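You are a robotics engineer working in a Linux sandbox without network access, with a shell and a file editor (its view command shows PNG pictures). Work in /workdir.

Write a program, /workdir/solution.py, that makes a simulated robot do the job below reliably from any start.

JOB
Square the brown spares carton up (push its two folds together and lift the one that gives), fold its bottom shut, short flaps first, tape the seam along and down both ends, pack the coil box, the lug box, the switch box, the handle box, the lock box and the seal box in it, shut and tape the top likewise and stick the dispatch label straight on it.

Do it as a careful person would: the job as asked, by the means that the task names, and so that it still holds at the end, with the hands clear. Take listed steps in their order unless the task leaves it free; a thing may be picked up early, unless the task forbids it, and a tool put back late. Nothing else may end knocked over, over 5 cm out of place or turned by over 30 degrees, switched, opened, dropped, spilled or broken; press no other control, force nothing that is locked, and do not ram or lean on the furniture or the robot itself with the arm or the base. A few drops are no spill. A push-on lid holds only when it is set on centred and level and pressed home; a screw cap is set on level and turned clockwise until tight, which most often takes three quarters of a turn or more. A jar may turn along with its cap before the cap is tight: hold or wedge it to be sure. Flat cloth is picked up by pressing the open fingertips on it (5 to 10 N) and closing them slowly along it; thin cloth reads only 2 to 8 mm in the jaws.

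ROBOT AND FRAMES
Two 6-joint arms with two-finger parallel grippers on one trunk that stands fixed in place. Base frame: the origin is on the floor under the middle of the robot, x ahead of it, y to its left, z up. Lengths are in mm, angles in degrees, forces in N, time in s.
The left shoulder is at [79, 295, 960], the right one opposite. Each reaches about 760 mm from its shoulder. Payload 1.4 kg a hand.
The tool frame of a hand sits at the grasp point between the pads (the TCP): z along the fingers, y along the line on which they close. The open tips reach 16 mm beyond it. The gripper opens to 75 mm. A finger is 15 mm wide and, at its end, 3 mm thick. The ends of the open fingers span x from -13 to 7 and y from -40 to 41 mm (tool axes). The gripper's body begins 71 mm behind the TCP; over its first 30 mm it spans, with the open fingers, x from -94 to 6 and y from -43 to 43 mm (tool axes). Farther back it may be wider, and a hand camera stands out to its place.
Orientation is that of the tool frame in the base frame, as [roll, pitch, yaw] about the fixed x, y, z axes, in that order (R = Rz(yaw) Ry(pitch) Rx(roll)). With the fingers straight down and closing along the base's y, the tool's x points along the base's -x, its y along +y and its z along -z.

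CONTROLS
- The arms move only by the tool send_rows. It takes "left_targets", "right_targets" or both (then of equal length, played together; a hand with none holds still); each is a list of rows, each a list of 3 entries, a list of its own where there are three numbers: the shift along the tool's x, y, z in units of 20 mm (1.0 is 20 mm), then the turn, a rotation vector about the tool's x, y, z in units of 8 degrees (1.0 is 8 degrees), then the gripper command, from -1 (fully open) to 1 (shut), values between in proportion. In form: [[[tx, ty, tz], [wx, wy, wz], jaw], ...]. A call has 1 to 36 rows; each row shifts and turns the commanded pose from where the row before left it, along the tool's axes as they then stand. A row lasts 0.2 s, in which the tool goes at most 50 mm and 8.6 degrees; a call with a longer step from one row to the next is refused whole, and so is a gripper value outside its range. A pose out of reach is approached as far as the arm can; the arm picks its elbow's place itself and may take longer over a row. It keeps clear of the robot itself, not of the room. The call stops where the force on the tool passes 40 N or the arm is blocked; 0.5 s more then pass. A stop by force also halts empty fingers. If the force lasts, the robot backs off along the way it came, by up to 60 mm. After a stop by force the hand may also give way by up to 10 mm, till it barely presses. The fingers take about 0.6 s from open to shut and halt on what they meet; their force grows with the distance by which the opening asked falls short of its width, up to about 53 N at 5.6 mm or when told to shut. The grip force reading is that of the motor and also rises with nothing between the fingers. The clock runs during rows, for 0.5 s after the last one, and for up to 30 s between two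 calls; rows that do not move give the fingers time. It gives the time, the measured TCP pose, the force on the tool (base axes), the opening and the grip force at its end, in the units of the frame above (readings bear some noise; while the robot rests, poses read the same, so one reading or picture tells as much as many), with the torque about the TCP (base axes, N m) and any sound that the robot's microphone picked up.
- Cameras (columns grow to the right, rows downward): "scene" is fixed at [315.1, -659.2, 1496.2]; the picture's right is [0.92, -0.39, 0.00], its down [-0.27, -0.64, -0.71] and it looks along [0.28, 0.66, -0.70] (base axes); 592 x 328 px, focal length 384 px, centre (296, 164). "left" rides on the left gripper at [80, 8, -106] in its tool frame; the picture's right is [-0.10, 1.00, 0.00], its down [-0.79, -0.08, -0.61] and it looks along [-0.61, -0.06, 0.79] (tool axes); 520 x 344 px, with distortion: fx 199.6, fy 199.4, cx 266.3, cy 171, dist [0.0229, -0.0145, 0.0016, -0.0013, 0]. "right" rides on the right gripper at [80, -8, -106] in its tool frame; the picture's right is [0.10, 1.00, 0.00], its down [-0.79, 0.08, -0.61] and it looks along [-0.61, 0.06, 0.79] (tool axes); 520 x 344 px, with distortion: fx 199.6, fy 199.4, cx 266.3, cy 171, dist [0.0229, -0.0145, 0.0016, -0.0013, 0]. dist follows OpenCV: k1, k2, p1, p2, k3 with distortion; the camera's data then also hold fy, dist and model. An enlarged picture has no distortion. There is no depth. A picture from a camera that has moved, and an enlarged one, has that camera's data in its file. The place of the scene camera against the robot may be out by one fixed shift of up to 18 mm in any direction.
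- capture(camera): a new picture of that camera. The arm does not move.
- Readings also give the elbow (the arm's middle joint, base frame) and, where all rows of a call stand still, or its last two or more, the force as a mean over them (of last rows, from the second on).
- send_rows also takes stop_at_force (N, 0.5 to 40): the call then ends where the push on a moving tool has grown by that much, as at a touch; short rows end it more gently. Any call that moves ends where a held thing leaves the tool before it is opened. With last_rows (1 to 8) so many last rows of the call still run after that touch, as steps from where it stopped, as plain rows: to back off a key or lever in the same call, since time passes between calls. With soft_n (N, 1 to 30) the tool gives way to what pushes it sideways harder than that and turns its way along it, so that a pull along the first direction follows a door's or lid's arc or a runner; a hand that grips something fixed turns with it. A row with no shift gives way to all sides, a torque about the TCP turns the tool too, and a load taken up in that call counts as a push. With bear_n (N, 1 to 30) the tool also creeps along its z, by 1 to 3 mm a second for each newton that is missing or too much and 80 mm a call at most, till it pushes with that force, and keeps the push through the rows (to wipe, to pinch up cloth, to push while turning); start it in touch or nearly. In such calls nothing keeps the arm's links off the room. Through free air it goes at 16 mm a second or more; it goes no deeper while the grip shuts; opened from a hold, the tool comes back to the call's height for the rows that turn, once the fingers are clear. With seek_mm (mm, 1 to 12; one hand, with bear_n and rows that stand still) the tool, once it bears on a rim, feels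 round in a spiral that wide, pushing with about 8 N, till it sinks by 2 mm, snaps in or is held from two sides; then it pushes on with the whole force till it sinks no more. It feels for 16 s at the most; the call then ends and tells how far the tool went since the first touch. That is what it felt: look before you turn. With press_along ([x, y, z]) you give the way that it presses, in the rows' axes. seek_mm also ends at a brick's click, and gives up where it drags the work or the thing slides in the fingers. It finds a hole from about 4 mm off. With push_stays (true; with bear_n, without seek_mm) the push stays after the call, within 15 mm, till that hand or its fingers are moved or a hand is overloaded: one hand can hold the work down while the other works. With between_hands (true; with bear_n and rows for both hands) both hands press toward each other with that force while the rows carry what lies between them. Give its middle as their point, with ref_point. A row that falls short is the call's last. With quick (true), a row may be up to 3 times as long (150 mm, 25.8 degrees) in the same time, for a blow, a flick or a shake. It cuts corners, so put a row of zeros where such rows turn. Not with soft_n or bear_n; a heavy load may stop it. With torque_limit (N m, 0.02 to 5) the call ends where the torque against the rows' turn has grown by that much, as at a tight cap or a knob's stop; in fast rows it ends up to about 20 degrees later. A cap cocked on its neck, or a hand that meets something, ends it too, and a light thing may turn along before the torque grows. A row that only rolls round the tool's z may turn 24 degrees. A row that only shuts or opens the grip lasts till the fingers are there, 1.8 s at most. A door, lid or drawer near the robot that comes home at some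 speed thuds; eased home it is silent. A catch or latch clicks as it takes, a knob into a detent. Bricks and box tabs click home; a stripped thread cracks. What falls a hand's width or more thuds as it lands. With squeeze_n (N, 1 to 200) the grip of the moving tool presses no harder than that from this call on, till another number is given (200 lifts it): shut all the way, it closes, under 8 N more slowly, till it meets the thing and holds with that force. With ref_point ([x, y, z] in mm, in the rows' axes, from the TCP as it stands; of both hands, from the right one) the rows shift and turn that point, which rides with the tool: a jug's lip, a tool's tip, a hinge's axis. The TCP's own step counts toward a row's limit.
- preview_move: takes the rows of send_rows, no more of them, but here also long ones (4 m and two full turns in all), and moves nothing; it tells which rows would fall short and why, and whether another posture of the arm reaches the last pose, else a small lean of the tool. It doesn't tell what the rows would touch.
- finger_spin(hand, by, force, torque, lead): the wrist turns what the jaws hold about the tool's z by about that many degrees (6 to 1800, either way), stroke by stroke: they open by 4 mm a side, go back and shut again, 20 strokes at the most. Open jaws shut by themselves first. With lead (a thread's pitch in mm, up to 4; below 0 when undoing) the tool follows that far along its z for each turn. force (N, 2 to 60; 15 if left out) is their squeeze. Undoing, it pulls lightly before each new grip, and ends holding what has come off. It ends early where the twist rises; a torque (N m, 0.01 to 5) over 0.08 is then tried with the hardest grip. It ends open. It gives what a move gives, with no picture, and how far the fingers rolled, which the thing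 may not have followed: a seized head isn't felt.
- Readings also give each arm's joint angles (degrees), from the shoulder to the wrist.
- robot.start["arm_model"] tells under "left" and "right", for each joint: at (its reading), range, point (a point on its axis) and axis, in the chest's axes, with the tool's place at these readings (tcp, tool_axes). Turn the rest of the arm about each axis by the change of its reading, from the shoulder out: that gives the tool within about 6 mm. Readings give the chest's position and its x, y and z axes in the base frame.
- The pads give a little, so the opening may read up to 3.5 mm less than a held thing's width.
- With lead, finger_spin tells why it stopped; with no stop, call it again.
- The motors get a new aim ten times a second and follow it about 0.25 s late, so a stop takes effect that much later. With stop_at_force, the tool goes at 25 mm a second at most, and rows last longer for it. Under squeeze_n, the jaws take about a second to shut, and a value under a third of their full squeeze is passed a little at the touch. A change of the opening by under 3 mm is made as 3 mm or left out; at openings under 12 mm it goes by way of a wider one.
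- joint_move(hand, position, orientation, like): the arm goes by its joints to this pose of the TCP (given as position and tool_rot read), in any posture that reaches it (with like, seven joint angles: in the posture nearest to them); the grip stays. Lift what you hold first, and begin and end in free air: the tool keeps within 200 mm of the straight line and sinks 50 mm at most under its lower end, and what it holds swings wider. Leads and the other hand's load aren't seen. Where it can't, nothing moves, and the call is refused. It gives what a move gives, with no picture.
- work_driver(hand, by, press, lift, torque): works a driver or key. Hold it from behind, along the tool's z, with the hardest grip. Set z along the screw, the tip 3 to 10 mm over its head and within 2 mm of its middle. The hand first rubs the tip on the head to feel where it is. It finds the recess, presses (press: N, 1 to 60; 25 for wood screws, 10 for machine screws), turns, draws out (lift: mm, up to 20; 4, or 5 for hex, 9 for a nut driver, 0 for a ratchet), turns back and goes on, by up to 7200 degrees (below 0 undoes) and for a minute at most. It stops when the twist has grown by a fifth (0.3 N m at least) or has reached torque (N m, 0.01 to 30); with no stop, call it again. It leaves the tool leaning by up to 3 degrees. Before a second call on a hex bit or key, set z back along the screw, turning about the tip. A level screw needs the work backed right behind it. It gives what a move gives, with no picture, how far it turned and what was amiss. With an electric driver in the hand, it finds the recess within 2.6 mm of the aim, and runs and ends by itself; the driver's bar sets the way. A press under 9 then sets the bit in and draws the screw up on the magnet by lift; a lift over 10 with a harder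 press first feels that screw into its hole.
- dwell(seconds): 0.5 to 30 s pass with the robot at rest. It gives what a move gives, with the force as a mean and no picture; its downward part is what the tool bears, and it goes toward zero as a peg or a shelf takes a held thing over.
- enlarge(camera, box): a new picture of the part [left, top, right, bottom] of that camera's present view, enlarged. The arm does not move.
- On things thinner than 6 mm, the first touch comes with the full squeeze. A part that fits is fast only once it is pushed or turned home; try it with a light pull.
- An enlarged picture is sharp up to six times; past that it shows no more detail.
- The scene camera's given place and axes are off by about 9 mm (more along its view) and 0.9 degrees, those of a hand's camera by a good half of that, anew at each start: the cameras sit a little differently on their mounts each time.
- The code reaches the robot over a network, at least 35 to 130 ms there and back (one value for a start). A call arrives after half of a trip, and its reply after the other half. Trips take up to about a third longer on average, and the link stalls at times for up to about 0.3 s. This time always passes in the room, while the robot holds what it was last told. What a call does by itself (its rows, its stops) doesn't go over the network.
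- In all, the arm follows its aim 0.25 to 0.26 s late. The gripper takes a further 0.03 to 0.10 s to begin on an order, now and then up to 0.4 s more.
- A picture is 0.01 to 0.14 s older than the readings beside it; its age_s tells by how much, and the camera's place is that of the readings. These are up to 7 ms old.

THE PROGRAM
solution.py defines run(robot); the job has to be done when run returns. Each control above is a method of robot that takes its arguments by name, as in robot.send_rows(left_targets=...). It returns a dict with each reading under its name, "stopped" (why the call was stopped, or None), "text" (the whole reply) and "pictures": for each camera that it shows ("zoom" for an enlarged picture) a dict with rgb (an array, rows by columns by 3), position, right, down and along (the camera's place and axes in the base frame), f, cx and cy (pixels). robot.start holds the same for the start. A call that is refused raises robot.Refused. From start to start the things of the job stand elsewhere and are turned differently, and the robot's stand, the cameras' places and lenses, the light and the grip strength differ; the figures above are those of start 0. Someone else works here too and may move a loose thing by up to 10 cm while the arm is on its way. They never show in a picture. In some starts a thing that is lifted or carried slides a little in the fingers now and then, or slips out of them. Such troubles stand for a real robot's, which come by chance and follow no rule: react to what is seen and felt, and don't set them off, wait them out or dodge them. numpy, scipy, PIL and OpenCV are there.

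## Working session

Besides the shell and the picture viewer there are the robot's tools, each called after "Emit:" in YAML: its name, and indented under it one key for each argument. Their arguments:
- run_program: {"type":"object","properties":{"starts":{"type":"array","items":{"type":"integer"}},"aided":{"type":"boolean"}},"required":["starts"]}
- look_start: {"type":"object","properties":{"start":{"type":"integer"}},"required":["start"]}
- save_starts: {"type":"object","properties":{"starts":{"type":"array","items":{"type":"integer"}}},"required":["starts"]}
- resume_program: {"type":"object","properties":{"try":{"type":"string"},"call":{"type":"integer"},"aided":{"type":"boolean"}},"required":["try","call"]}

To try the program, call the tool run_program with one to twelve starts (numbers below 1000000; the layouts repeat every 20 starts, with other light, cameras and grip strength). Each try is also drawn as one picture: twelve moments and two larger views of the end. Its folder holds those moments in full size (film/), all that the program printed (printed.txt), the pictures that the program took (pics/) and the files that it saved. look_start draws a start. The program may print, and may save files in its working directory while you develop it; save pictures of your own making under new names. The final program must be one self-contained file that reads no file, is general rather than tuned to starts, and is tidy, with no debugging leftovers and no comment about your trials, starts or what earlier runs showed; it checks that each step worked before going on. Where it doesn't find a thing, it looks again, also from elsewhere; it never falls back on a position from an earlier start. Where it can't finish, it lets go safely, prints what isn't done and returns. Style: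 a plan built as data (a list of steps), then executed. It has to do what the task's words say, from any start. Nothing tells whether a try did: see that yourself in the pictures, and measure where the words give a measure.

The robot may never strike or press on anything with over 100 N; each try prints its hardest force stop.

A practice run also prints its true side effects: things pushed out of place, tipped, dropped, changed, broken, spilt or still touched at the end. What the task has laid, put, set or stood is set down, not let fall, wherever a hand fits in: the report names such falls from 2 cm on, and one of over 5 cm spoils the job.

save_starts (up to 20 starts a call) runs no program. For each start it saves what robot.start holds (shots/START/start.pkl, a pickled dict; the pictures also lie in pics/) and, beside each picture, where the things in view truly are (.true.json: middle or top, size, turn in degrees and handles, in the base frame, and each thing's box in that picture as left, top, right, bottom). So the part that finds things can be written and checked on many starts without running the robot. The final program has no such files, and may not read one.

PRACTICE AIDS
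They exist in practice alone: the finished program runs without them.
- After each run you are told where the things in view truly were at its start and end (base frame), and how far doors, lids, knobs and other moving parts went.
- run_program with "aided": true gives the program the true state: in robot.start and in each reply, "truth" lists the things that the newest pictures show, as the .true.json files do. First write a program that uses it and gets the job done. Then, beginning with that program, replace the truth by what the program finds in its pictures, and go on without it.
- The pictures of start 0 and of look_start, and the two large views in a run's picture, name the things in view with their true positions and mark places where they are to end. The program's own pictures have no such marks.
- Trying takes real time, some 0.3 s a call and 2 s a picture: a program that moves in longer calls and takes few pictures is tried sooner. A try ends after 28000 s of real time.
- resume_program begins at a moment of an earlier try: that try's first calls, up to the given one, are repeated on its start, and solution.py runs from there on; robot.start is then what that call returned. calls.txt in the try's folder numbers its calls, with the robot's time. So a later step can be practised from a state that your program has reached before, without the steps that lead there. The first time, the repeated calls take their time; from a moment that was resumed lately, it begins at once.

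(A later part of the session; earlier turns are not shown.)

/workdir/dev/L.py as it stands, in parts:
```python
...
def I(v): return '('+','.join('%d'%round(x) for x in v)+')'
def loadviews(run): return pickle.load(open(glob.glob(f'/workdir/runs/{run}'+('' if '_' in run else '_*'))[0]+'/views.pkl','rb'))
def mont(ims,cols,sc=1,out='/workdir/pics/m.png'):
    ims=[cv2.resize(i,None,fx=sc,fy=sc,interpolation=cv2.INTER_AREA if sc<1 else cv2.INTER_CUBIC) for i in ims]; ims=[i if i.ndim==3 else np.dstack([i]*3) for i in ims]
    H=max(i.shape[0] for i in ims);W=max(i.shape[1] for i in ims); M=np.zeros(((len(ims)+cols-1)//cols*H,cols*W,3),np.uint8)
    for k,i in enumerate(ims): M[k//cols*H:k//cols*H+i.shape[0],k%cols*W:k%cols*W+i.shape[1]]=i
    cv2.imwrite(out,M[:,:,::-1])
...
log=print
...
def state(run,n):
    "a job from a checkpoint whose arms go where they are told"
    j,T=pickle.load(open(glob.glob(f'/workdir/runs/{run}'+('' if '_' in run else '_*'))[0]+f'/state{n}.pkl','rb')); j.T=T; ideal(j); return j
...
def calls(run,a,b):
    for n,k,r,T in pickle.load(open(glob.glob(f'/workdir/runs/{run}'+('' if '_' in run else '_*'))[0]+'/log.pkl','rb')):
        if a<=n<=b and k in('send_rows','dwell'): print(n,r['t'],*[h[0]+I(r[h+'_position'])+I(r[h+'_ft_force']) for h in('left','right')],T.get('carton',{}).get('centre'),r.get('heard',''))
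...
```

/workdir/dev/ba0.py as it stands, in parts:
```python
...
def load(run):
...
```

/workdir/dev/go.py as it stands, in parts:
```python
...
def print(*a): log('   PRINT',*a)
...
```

```bash
cd /workdir/dev && cat > y_.py <<'E'
from L import *
calls('072_start29',400,418); j=state('072_start29',400); print(j.edge,j.carton,j.stations['turning'])
calls('072_start35',288,298)
E
python3 y_.py | sed 's/np.float64//g'; awk '/== 7 /,/== 12/' ../runs/072_start35/log.txt | cut -c1-170
```

```text
400 735.1 l(291,214,1080)(0,0,1) r(469,-492,940)(0,1,1) [383.0, -229.0, 866.0] 
401 739.7 l(300,-88,878)(0,0,0) r(469,-492,940)(-1,1,0) [383.0, -229.0, 866.0] 
402 745.3 l(299,-88,877)(-1,0,0) r(535,-242,857)(-1,-1,0) [383.0, -229.0, 866.0] 
403 746.1 l(299,-88,875)(0,0,0) r(534,-248,850)(-1,0,1) [383.0, -229.0, 866.0] 
404 746.8 l(299,-88,875)(1,0,0) r(536,-255,850)(-4,1,0) [383.0, -229.0, 866.0] 
405 747.6 l(299,-88,875)(0,0,0) r(537,-255,850)(-1,0,0) [383.0, -229.0, 866.0] 
406 749.4 l(318,-100,876)(-5,5,2) r(516,-242,850)(6,-5,0) [379.0, -225.0, 868.0] 
407 750.5 l(320,-97,886)(-3,3,-2) r(514,-240,865)(5,-2,-1) [379.0, -223.0, 880.0] 
408 751.9 l(319,-84,896)(-4,4,-1) r(492,-254,889)(6,-4,0) [361.0, -217.0, 897.0] 
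409 753.4 l(322,-64,896)(-2,4,0) r(456,-267,890)(3,-4,0) [337.0, -202.0, 901.0] 
410 754.8 l(328,-47,895)(0,4,0) r(417,-274,892)(3,-4,-1) [321.0, -182.0, 917.0] 
411 756.1 l(333,-36,896)(-1,5,-2) r(375,-276,895)(1,-4,0) [304.0, -166.0, 924.0] 
412 757.5 l(343,-33,896)(0,6,-2) r(338,-275,897)(1,-5,1) [294.0, -154.0, 930.0] 
413 760.3 l(341,-11,872)(1,0,0) r(336,-301,857)(0,1,0) [173.0, -160.0, 838.0] 
414 762.9 l(288,214,1075)(-1,-1,0) r(336,-301,857)(0,0,0) [173.0, -160.0, 838.0] 
415 765.3 l(288,214,1075)(0,0,0) r(214,-282,1081)(0,0,-1) [173.0, -160.0, 838.0] 
252.0 Carton(x=(425.75), y=(-165.25), yaw=(-33.25), corner=(89.0), lying=False, lower=0.0, front=90, right=90, back=90, left=90) Carton(x=(347.0), y=-155, yaw=-90.0, corner=90, lying=True, lower=0.0, front=0.0, right=0.0, back=0.0, left=0.0)
288 533.7 l(300,207,1086)(0,-1,0) r(376,-523,1018)(1,0,-3) [384.0, -203.0, 866.0] 
289 536.8 l(364,-110,1023)(-1,1,0) r(375,-523,1018)(1,0,-5) [384.0, -203.0, 866.0] 
290 537.5 l(367,-114,1021)(-1,1,0) r(376,-523,1018)(0,-1,-4) [384.0, -203.0, 866.0] 
291 544.0 l(360,-111,940)(-1,3,19) r(376,-523,1018)(0,0,-4) [382.0, -205.0, 866.0] 
292 548.0 l(360,-111,940)(-1,1,19) r(581,-237,1126)(-3,1,-5) [382.0, -206.0, 866.0] 
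293 549.0 l(360,-111,940)(0,2,20) r(583,-234,1131)(-3,2,-7) [382.0, -206.0, 866.0] 
296 551.6 l(360,-111,938)(0,1,19) r(596,-241,1075)(0,1,-4) [382.0, -206.0, 866.0] 
297 552.4 l(360,-111,938)(0,0,19) r(596,-241,1076)(0,0,-4) [382.0, -206.0, 866.0] 
298 553.7 l(360,-111,938)(-1,1,20) r(587,-231,1073)(2,-1,-3) [382.0, -206.0, 866.0] 
== 7 fold the short bottom flaps  #196
    wait #208 l(396,-60,884) e(-8,13,-11) F(-1,0,1) g0 r(423,-219,883) e(-6,-8,-7) F(-1,2,0) g0 lb=152 lw=87 rb=143 c(345,-150,866) -82 90
   seen (423,-140,-82) corner 84  (0,88,0,100) | true bb=-1 fb=-1 ft=1 lb=90 lw=87 rb=86 c(345,-150,866) -82 90
CHECKPOINT 215  t 402.1
== 8 turn the carton for taping its bottom  #215
   seen (432,-142,-34) corner 84  (0,88,0,100) | true bb=-1 fb=-1 ft=1 lb=89 lw=89 rb=86 c(383,-205,866) -34 90
CHECKPOINT 234  t 432.2
== 9 fold the long bottom flaps  #234
    wait #245 l(446,-119,933) e(-23,-16,-2) F(-3,-1,8) g0 r(403,-165,929) e(2,1,6) F(0,1,9) g0 bb=90 fb=90 ft=-2 lb=90 lw=89 rb=90 c(386,-200,866) -34 90
   seen (432,-142,-34) corner 84  (54,88,55,100) | true bb=53 fb=53 lb=90 lw=89 rb=87 c(384,-203,866) -34 90
CHECKPOINT 252  t 478.3
== 10 fetch the tape gun  #252
   seen (432,-142,-34) corner 84  (54,88,55,100) | true bb=53 fb=53 lb=90 lw=89 rb=87 c(384,-203,866) -34 90
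CHECKPOINT 288  t 533.7
== 11 tape the right half of the bottom  #288
   EXC act Trouble('something holds a hand back') #298 ['tape', 'track']
   PRINT Trouble: something holds a hand back
   seen (426,-142,-35) corner 90  (55,90,55,90) | true bb=53 fb=53 lb=90 lw=89 rb=87 c(381,-206,866) -34 90
   NOT OK
== 11 tape the right half of the bottom AGAIN 1 #303
  !! 325 609.5 {'heard': 'snap'}
   tint 0 (47,48,48,49,48,47,48,47,46,0,0)
   tint 0 (20,17,16,15,13,12,12,9,8,7,4)
   seen (426,-143,-34) corner 90  (90,90,90,90) | true bb=90 fb=90 lb=90 lw=89 rb=90 c(381,-206,866) -34 90
CHECKPOINT 330  t 611.0
== 12 tape the left half of the bottom  #330
```

```bash
cd /workdir/dev && cat > y_.py <<'E'
from L import *
for n,k,r,T in pickle.load(open('/workdir/runs/072_start26/log.pkl','rb')):
    if (814<=n<=823 or 901<=n<=915) and k in('send_rows','dwell'): print(n,*[h[0]+I(r[h+'_position'])+I(r[h+'_ft_force']) for h in('left','right')],T.get('carton',{}).get('centre'),{k[:1]:int(t['now']) for k,t in T.items() if 'top' in k and 'now' in t})
V,T,job=loadviews('072_start26')
mont([v.rgb for v in V if 805<v.n<=811 and v.shape[1]==520 or 824<v.n<830 or 896<v.n<902 or 916<v.n<925],4,.6)
E
python3 y_.py; awk '/== 25 /,/== 26/' ../runs/072_start26/log.txt | grep "carton err" | cut -c1-250
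```

```text
814 l(444,90,902)(1,0,0) r(443,-224,904)(0,0,0) [519.0, -63.0, 792.0] {'l': 0, 'r': -1, 'f': 0, 'b': 1}
815 l(443,89,901)(0,-1,1) r(445,-223,904)(-1,1,0) [519.0, -63.0, 792.0] {'l': 0, 'r': -1, 'f': 0, 'b': 1}
816 l(442,65,899)(0,0,0) r(446,-201,904)(0,0,-1) [519.0, -63.0, 792.0] {'l': 0, 'r': -1, 'f': 0, 'b': 1}
817 l(446,32,900)(-1,4,-1) r(446,-162,906)(0,-4,2) [519.0, -63.0, 792.0] {'l': 26, 'r': 25, 'f': 0, 'b': 1}
818 l(446,9,883)(-1,4,1) r(445,-138,891)(0,-3,3) [519.0, -63.0, 792.0] {'l': 58, 'r': 52, 'f': 0, 'b': 1}
819 l(446,-1,859)(1,2,3) r(445,-124,866)(1,-2,3) [519.0, -63.0, 792.0] {'l': 90, 'r': 86, 'f': 0, 'b': 1}
820 l(437,-2,833)(-1,0,2) r(436,-122,838)(-2,1,4) [519.0, -63.0, 792.0] {'l': 118, 'r': 117}
821 l(451,2,832)(-1,-3,5) r(439,-138,818)(-1,1,2) [519.0, -63.0, 792.0] {'r': 145, 'l': 120}
822 l(454,-2,829)(1,-5,7) r(441,-138,818)(-1,2,1) [519.0, -63.0, 792.0] {'r': 144, 'l': 120, 'f': 0}
823 l(453,-1,828)(0,-4,6) r(441,-138,818)(-1,2,1) [519.0, -63.0, 792.0] {'r': 144, 'l': 120, 'f': 0}
902 l(496,-34,908)(-2,0,0) r(229,-304,1101)(0,0,0) [479.0, -74.0, 792.0] {'f': 1, 'l': 82, 'r': 87, 'b': 1}
903 l(496,-34,908)(-2,0,0) r(358,-236,920)(0,0,-1) [479.0, -74.0, 792.0] {'f': 1, 'b': 1, 'l': 82, 'r': 87}
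904 l(496,-36,905)(-3,0,1) r(359,-232,918)(-1,0,0) [479.0, -74.0, 792.0] {'f': 1, 'b': 1, 'l': 82, 'r': 87}
905 l(494,-38,905)(-2,0,0) r(359,-232,918)(0,0,0) [479.0, -74.0, 792.0] {'f': 1, 'b': 1, 'l': 82, 'r': 87}
906 l(494,-37,906)(-1,0,0) r(360,-232,918)(0,0,0) [479.0, -74.0, 792.0] {'f': 1, 'b': 1, 'l': 82, 'r': 87}
907 l(479,-59,902)(3,-1,0) r(372,-209,919)(-1,0,-1) [479.0, -74.0, 792.0] {'f': 1, 'b': 1, 'l': 82, 'r': 87}
908 l(473,-77,918)(6,6,2) r(392,-189,932)(-2,-5,0) [479.0, -74.0, 792.0] {'f': 11, 'b': 20, 'l': 82, 'r': 87}
909 l(483,-85,904)(7,9,3) r(402,-175,923)(-3,-3,6) [480.0, -75.0, 792.0] {'f': 13, 'b': 35, 'r': 87, 'l': 83}
910 l(466,-105,873)(6,3,2) r(402,-171,884)(-2,-2,4) [465.0, -106.0, 792.0] {'f': 9, 'b': 74, 'r': 89, 'l': 88}
911 l(443,-104,847)(3,4,1) r(403,-166,871)(0,0,3) [447.0, -114.0, 792.0] {'f': 5, 'b': 74, 'r': 89, 'l': 88}
912 l(443,-102,827)(0,2,0) r(405,-164,857)(2,2,5) [447.0, -115.0, 792.0] {'b': 84, 'f': 5, 'r': 89, 'l': 89}
913 l(447,-106,821)(1,2,0) r(405,-163,855)(1,1,4) [447.0, -115.0, 792.0] {'b': 86, 'f': 5, 'r': 89, 'l': 89}
914 l(447,-106,821)(1,2,0) r(405,-163,855)(0,0,4) [447.0, -115.0, 792.0] {'b': 86, 'f': 5, 'r': 89, 'l': 89}
915 l(465,-70,904)(1,0,0) r(383,-195,923)(0,0,-1) [447.0, -115.0, 792.0] {'b': 50, 'f': 5, 'r': 88, 'l': 85}
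   carton err (2,-2) in: co(-2,-34,-2)1/(-6,-37) lu(8,33,-2)-2 T4/(6,29) sw(-73,-31,-1)2/(-75,-42) ha(-63,25,14)-3 T25/(-66,24) lo(81,-28,-1)3/(78,-34) se(80,32,-1)0/(78,27)
```

View /workdir/pics/m.png

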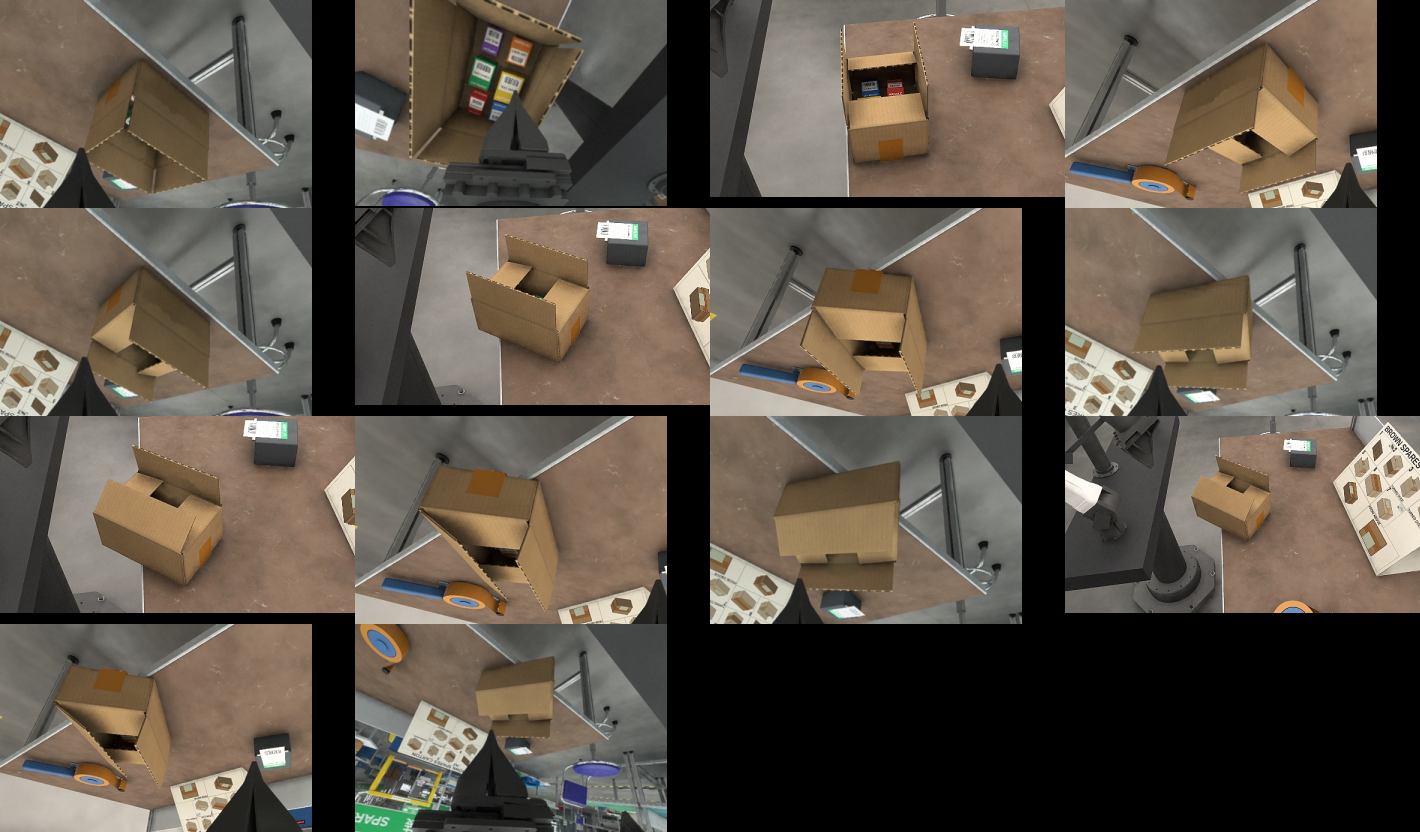

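```bash
cd /workdir/dev && for f in ../runs/0[67]*/log.txt; do grep "carton err" $f | tail -1 | sed 's/\/([^)]*)//g' | cut -c14-200; done; sed -n '/^def grasps/,/^def move_box/p' src/50_boxes.py | head -120; cat > y_.py <<'E'
from L import *
for n,k,r,T in pickle.load(open('/workdir/runs/072_start26/log.pkl','rb')):
    if (700<=n<=730) and k in('send_rows','dwell'): print(n,I(r['right_position']),I(r['right_ft_force']),r['right_finger_gap'],T.get('carton',{}).get('centre'),T.get('handle box',{}).get('centre'),T.get('handle box',{}).get('tilt'))
E
python3 y_.py
```

```text
 (2,1) in: co(0,-32,-3)-1 lu(6,33,-3)2 sw(-74,-31,-1)0 ha(-67,36,-1)-2 lo(79,-29,-1)3 se(78,32,-1)1
 (0,0) in: co(0,-32,-3)-1 lu(6,33,-3)2 sw(-74,-31,-1)0 ha(-67,36,-1)-2 lo(79,-29,-1)3 se(78,32,-1)1
 (3,-2) in: co(3,-32,-5)1 lu(11,33,-3)3 sw(-71,-32,-1)0 ha(-68,31,-1)0 lo(80,-31,-1)1 se(86,35,-1)0
 (0,0) in: co(0,-31,-4)0 lu(10,32,-2)-2
 (1,-3) in: co(5,-34,-4)1 lu(8,30,-2)-1
 (39,36) in: co(-1,-33,-3)1 lu(9,33,-3)-2 sw(-73,-31,-1)2 ha(-63,26,-1)-2 lo(86,31,-1)7 se(81,90,-1)4
 (1,-2) in: co(-7,-34,-2)3 lu(-4,32,-2)-1
 (0,-2) in: co(2,-35,-4)0 lu(6,31,-3)-1
def grasps(arm, box, leans=(0, 10, 20, 30, 40, 50, 60), tilts=(0, -8, 8, -16, 16)):
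    """Ways to come down on a box, best with the first lean; their note is the width that the jaws will meet."""
    for quarter, lean, tilt, play in itertools.product(range(4), leans, tilts, (22, 13)):
        width, heading = box.size[1 - quarter % 2], box.yaw + 90 * quarter
        if width + play <= OPEN:
            R = fingers(heading, lean) @ spin(X, tilt)
            point = box.foot(spin(Z, 90 * quarter) @ (-min(lean, 40) / 5, 0, max(box.size[2] - 12, 16)))
            grasp = Aim.at(point, R, part=TIP - 9 * Z)
            cost = 0.3 * abs(lean - leans[0]) / np.ptp(leans) + abs(tilt) / 25 + 0.3 * (play < 20) + 0.2 * (width > min(box.size[:2]))
            yield Way(arm, [grasp.shifted(50 * Z - 20 * R[:, 2]), grasp], width + play, cost, width)


def every_grasp(job, box):
    return [way for arm in job.arms for way in grasps(arm, box)]


def locate_box(job, name):
    """Look for a box on the table: where it was, then everywhere, then from other sides."""
    if name in job.things:
        note_boxes(job, job.look(job.things[name], 130), [name])
    for q in SURVEY[[7, 0, 4, 6]]:
        if name in job.things:
            return job.things[name]
        job.rest(job.right)
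        job.swing(job.left, mirrored(job.left, q))
        note_boxes(job, [job.cameras.take(camera) for camera in (None, *job.arms)], [name])
    raise Trouble(f'the {name} box is not in view')


def pick_box(job, name, ways_to):
    """Take a box up in the best of the ways that `ways_to` gives; gives the arm that holds it."""
    for _ in range(4):
        planned = job.things[name]
        way = needed(job.choose(ways_to(planned), [name]), f'take the {name} box')
        job.begin(way)
        box = locate_box(job, name)
        box = replace(box, yaw=planned.yaw + wrap(box.yaw - planned.yaw, 180))
        if box.size == planned.size and box.is_near(planned, 12, 10) and way.arm.is_at(way.aims[0]):
            break
    else:
        raise Trouble(f'the {name} box does not stay in place')
    arm, (above, grasp) = way.arm, (Aim(box.foot @ planned.foot.inverse() @ aim.pose) for aim in way.aims)
    job.rig.move({arm: [above, above.towards(grasp, 0.6)]})
    job.rig.settle(arm)
    job.rig.move({arm: [grasp]}, 12)
    if not -5 < job.rig.grip(arm, 0, BOX_SQUEEZE) - way.note < 9:
        job.rig.grip(arm, way.gap)
        raise Trouble(f'the jaws missed the {name} box')
    tool = arm.pose
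    level = Pose(grasp.pose.p, tool.R @ spin(X, atan(tool.R[2, 1], -tool.R[2, 2])))
    held = level.inverse() @ box.foot
    corners = held(np.stack(grid((-0.27, 0.27), (-0.3, 0.3), [0.5]), axis=-1) * box.size)
    arm.load = Load(tuple((*corner, box.size[2] / 2 + 2) for corner in corners), box=HeldBox(name, way, box, held))
    del job.things[name]
    job.rig.move({arm: [above]}, 20)
    return arm


def put_box(job, way):
    """Set the held box down at the last aim of a way, let go and draw back along it."""
    arm, down = way.arm, way.aims[-1]
    job.begin(way)
    try:
        job.rig.move({arm: way.aims[1:-1] + [down.shifted(12 * Z)]}, 18)
        job.rig.settle(arm)
        job.rig.move({arm: [down._replace(force=-1.0 * Z)]}, 8)
        if job.rig.opening(arm) < 15:
            raise Trouble('the box has slipped out of the jaws')
        job.rig.grip(arm, way.gap)
        arm.load = Load()
    finally:
        higher = [aim for aim in way.aims[:0:-1] if aim.pose.p[2] > arm.aim.pose.p[2]]
        job.rig.move({arm: higher + way.aims[:1]}, 20)


def merits_at(job, name, way, foot, feet):
    """The merit that a way to the box with a given foot would have if the box stood at each of an array of feet."""
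    def moved(chosen):
        places = Pose(feet.p[chosen], feet.R[chosen]) @ foot.inverse()
        return way._replace(aims=[Aim(places @ aim.pose) for aim in way.aims])

    ease = np.zeros(len(feet.p))
    reached = way.arm.margin(moved(slice(None)).joints()).min(axis=0) > 6
    ease[reached] = job.rate(moved(reached), [name], [])
    return np.where(ease > 0, ease - way.cost, -99)


def free_places(job, name, box):
    """Feet for a box with room for the fingers around it, and how well each would do for packing it from there."""
    x, y = grid(np.arange(job.edge + 45, job.edge + 330, 25), np.arange(job.left_end - 45, -120, -25))
    balls = np.stack([x, y, np.full_like(x, TABLE + 15), np.full_like(x, norm(vec(*box.size[:2])) / 2)], axis=-1)[:, None]
    room = clearance(balls, job.obstacles(name))
    spots, yaw = grid(np.flatnonzero(room > 8), np.arange(0, 360, 20))
    feet = Pose(balls[spots, 0, :3] - 15 * Z, spin(Z, yaw))
    onward = np.max([merits_at(job, name, way, box.foot, feet) for way in packing_grasps(job, name, box, [0])], axis=0)
    worth = np.clip(onward, -0.3, 0.8) + np.minimum(room[spots], 28) / 50 - norm(feet.p[:, :2] - (job.edge + 60, 100)) / 400
    unfit = (clearance(balls[spots], work_zone(job)) < 3) | is_remote(job, feet.p + 15 * X)
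    return feet, worth - 3 * unfit * job.carton.lying


def set_box_down(job, arm):
    """Set the box that a hand holds on the best place of the table."""
    name, taken, box, held = arm.load.box
    feet, worth = free_places(job, name, box)

    def way_to(place):
        down = Aim(place.foot @ held.inverse())
        return taken._replace(aims=[down.shifted(55 * Z), down])

    merits = worth + merits_at(job, name, way_to(box), box.foot, feet)
    if merits.max(initial=-99) > -50:
        (x, y, _), R = feet.p[merits.argmax()], feet.R[merits.argmax()]
        box = box.moved_to(x, y, atan(R[1, 0], R[0, 0]))
    put_box(job, way_to(box))
    job.things[name] = box
    job.rest(arm)


def move_box(job, name):
702 (402,72,796) (0,0,0) 58.1 [544.0, -142.0, 792.0] [424.0, 48.0, 754.0] 0
703 (403,71,793) (0,0,-1) 58.1 [544.0, -142.0, 792.0] [424.0, 48.0, 754.0] 0
704 (402,70,792) (-1,0,0) 58.1 [544.0, -142.0, 792.0] [424.0, 48.0, 754.0] 0
705 (401,71,790) (-1,-2,0) 58.1 [544.0, -142.0, 792.0] [424.0, 48.0, 754.0] 0
706 (408,68,767) (0,0,1) 58.1 [544.0, -142.0, 792.0] [424.0, 48.0, 754.0] 0
707 (408,69,766) (0,0,1) 35.5 [544.0, -142.0, 792.0] [423.0, 46.0, 754.0] 0
708 (396,70,822) (0,0,0) 35.5 [544.0, -142.0, 792.0] [412.0, 46.0, 810.0] 2
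709 (478,-131,967) (-1,0,-1) 35.5 [544.0, -142.0, 792.0] [477.0, -128.0, 955.0] 6
710 (483,-132,967) (0,1,0) 35.5 [544.0, -142.0, 792.0] [482.0, -129.0, 955.0] 6
711 (500,-81,797) (-1,0,2) 35.6 [544.0, -142.0, 792.0] [502.0, -82.0, 784.0] 19
712 (500,-80,793) (0,0,2) 35.5 [544.0, -142.0, 792.0] [503.0, -81.0, 780.0] 25
713 (500,-78,792) (0,0,0) 35.5 [544.0, -142.0, 792.0] [503.0, -80.0, 779.0] 26
714 (500,-78,791) (-1,0,1) 35.5 [544.0, -142.0, 792.0] [502.0, -79.0, 778.0] 26
715 (501,-79,789) (-2,-1,8) 35.5 [544.0, -142.0, 792.0] [503.0, -79.0, 778.0] 26
716 (497,-79,780) (-1,0,1) 46.4 [544.0, -142.0, 792.0] [502.0, -79.0, 776.0] 25
717 (480,-132,955) (1,0,0) 46.4 [544.0, -142.0, 792.0] [493.0, -78.0, 776.0] 25
718 (480,-132,954) (1,0,-1) 46.4 [544.0, -142.0, 792.0] [493.0, -78.0, 776.0] 25
719 (233,-301,1104) (0,1,0) 46.4 [544.0, -142.0, 792.0] [493.0, -78.0, 776.0] 25
723 (423,-172,927) (0,-1,0) 0.0 [544.0, -142.0, 792.0] [493.0, -78.0, 776.0] 25
724 (427,-168,924) (0,-2,0) 0.0 [544.0, -142.0, 792.0] [493.0, -78.0, 776.0] 25
726 (231,-300,1103) (0,1,0) 0.0 [544.0, -142.0, 792.0] [493.0, -78.0, 776.0] 25
727 (231,-300,1103) (0,1,0) 0.0 [544.0, -142.0, 792.0] [493.0, -78.0, 776.0] 25
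728 (231,-300,1103) (0,0,0) 0.0 [544.0, -142.0, 792.0] [493.0, -78.0, 776.0] 25
729 (458,-297,800) (-1,0,0) 0.0 [544.0, -142.0, 792.0] [493.0, -78.0, 776.0] 25
730 (459,-294,800) (-2,0,1) 0.0 [544.0, -142.0, 792.0] [493.0, -78.0, 776.0] 25
```

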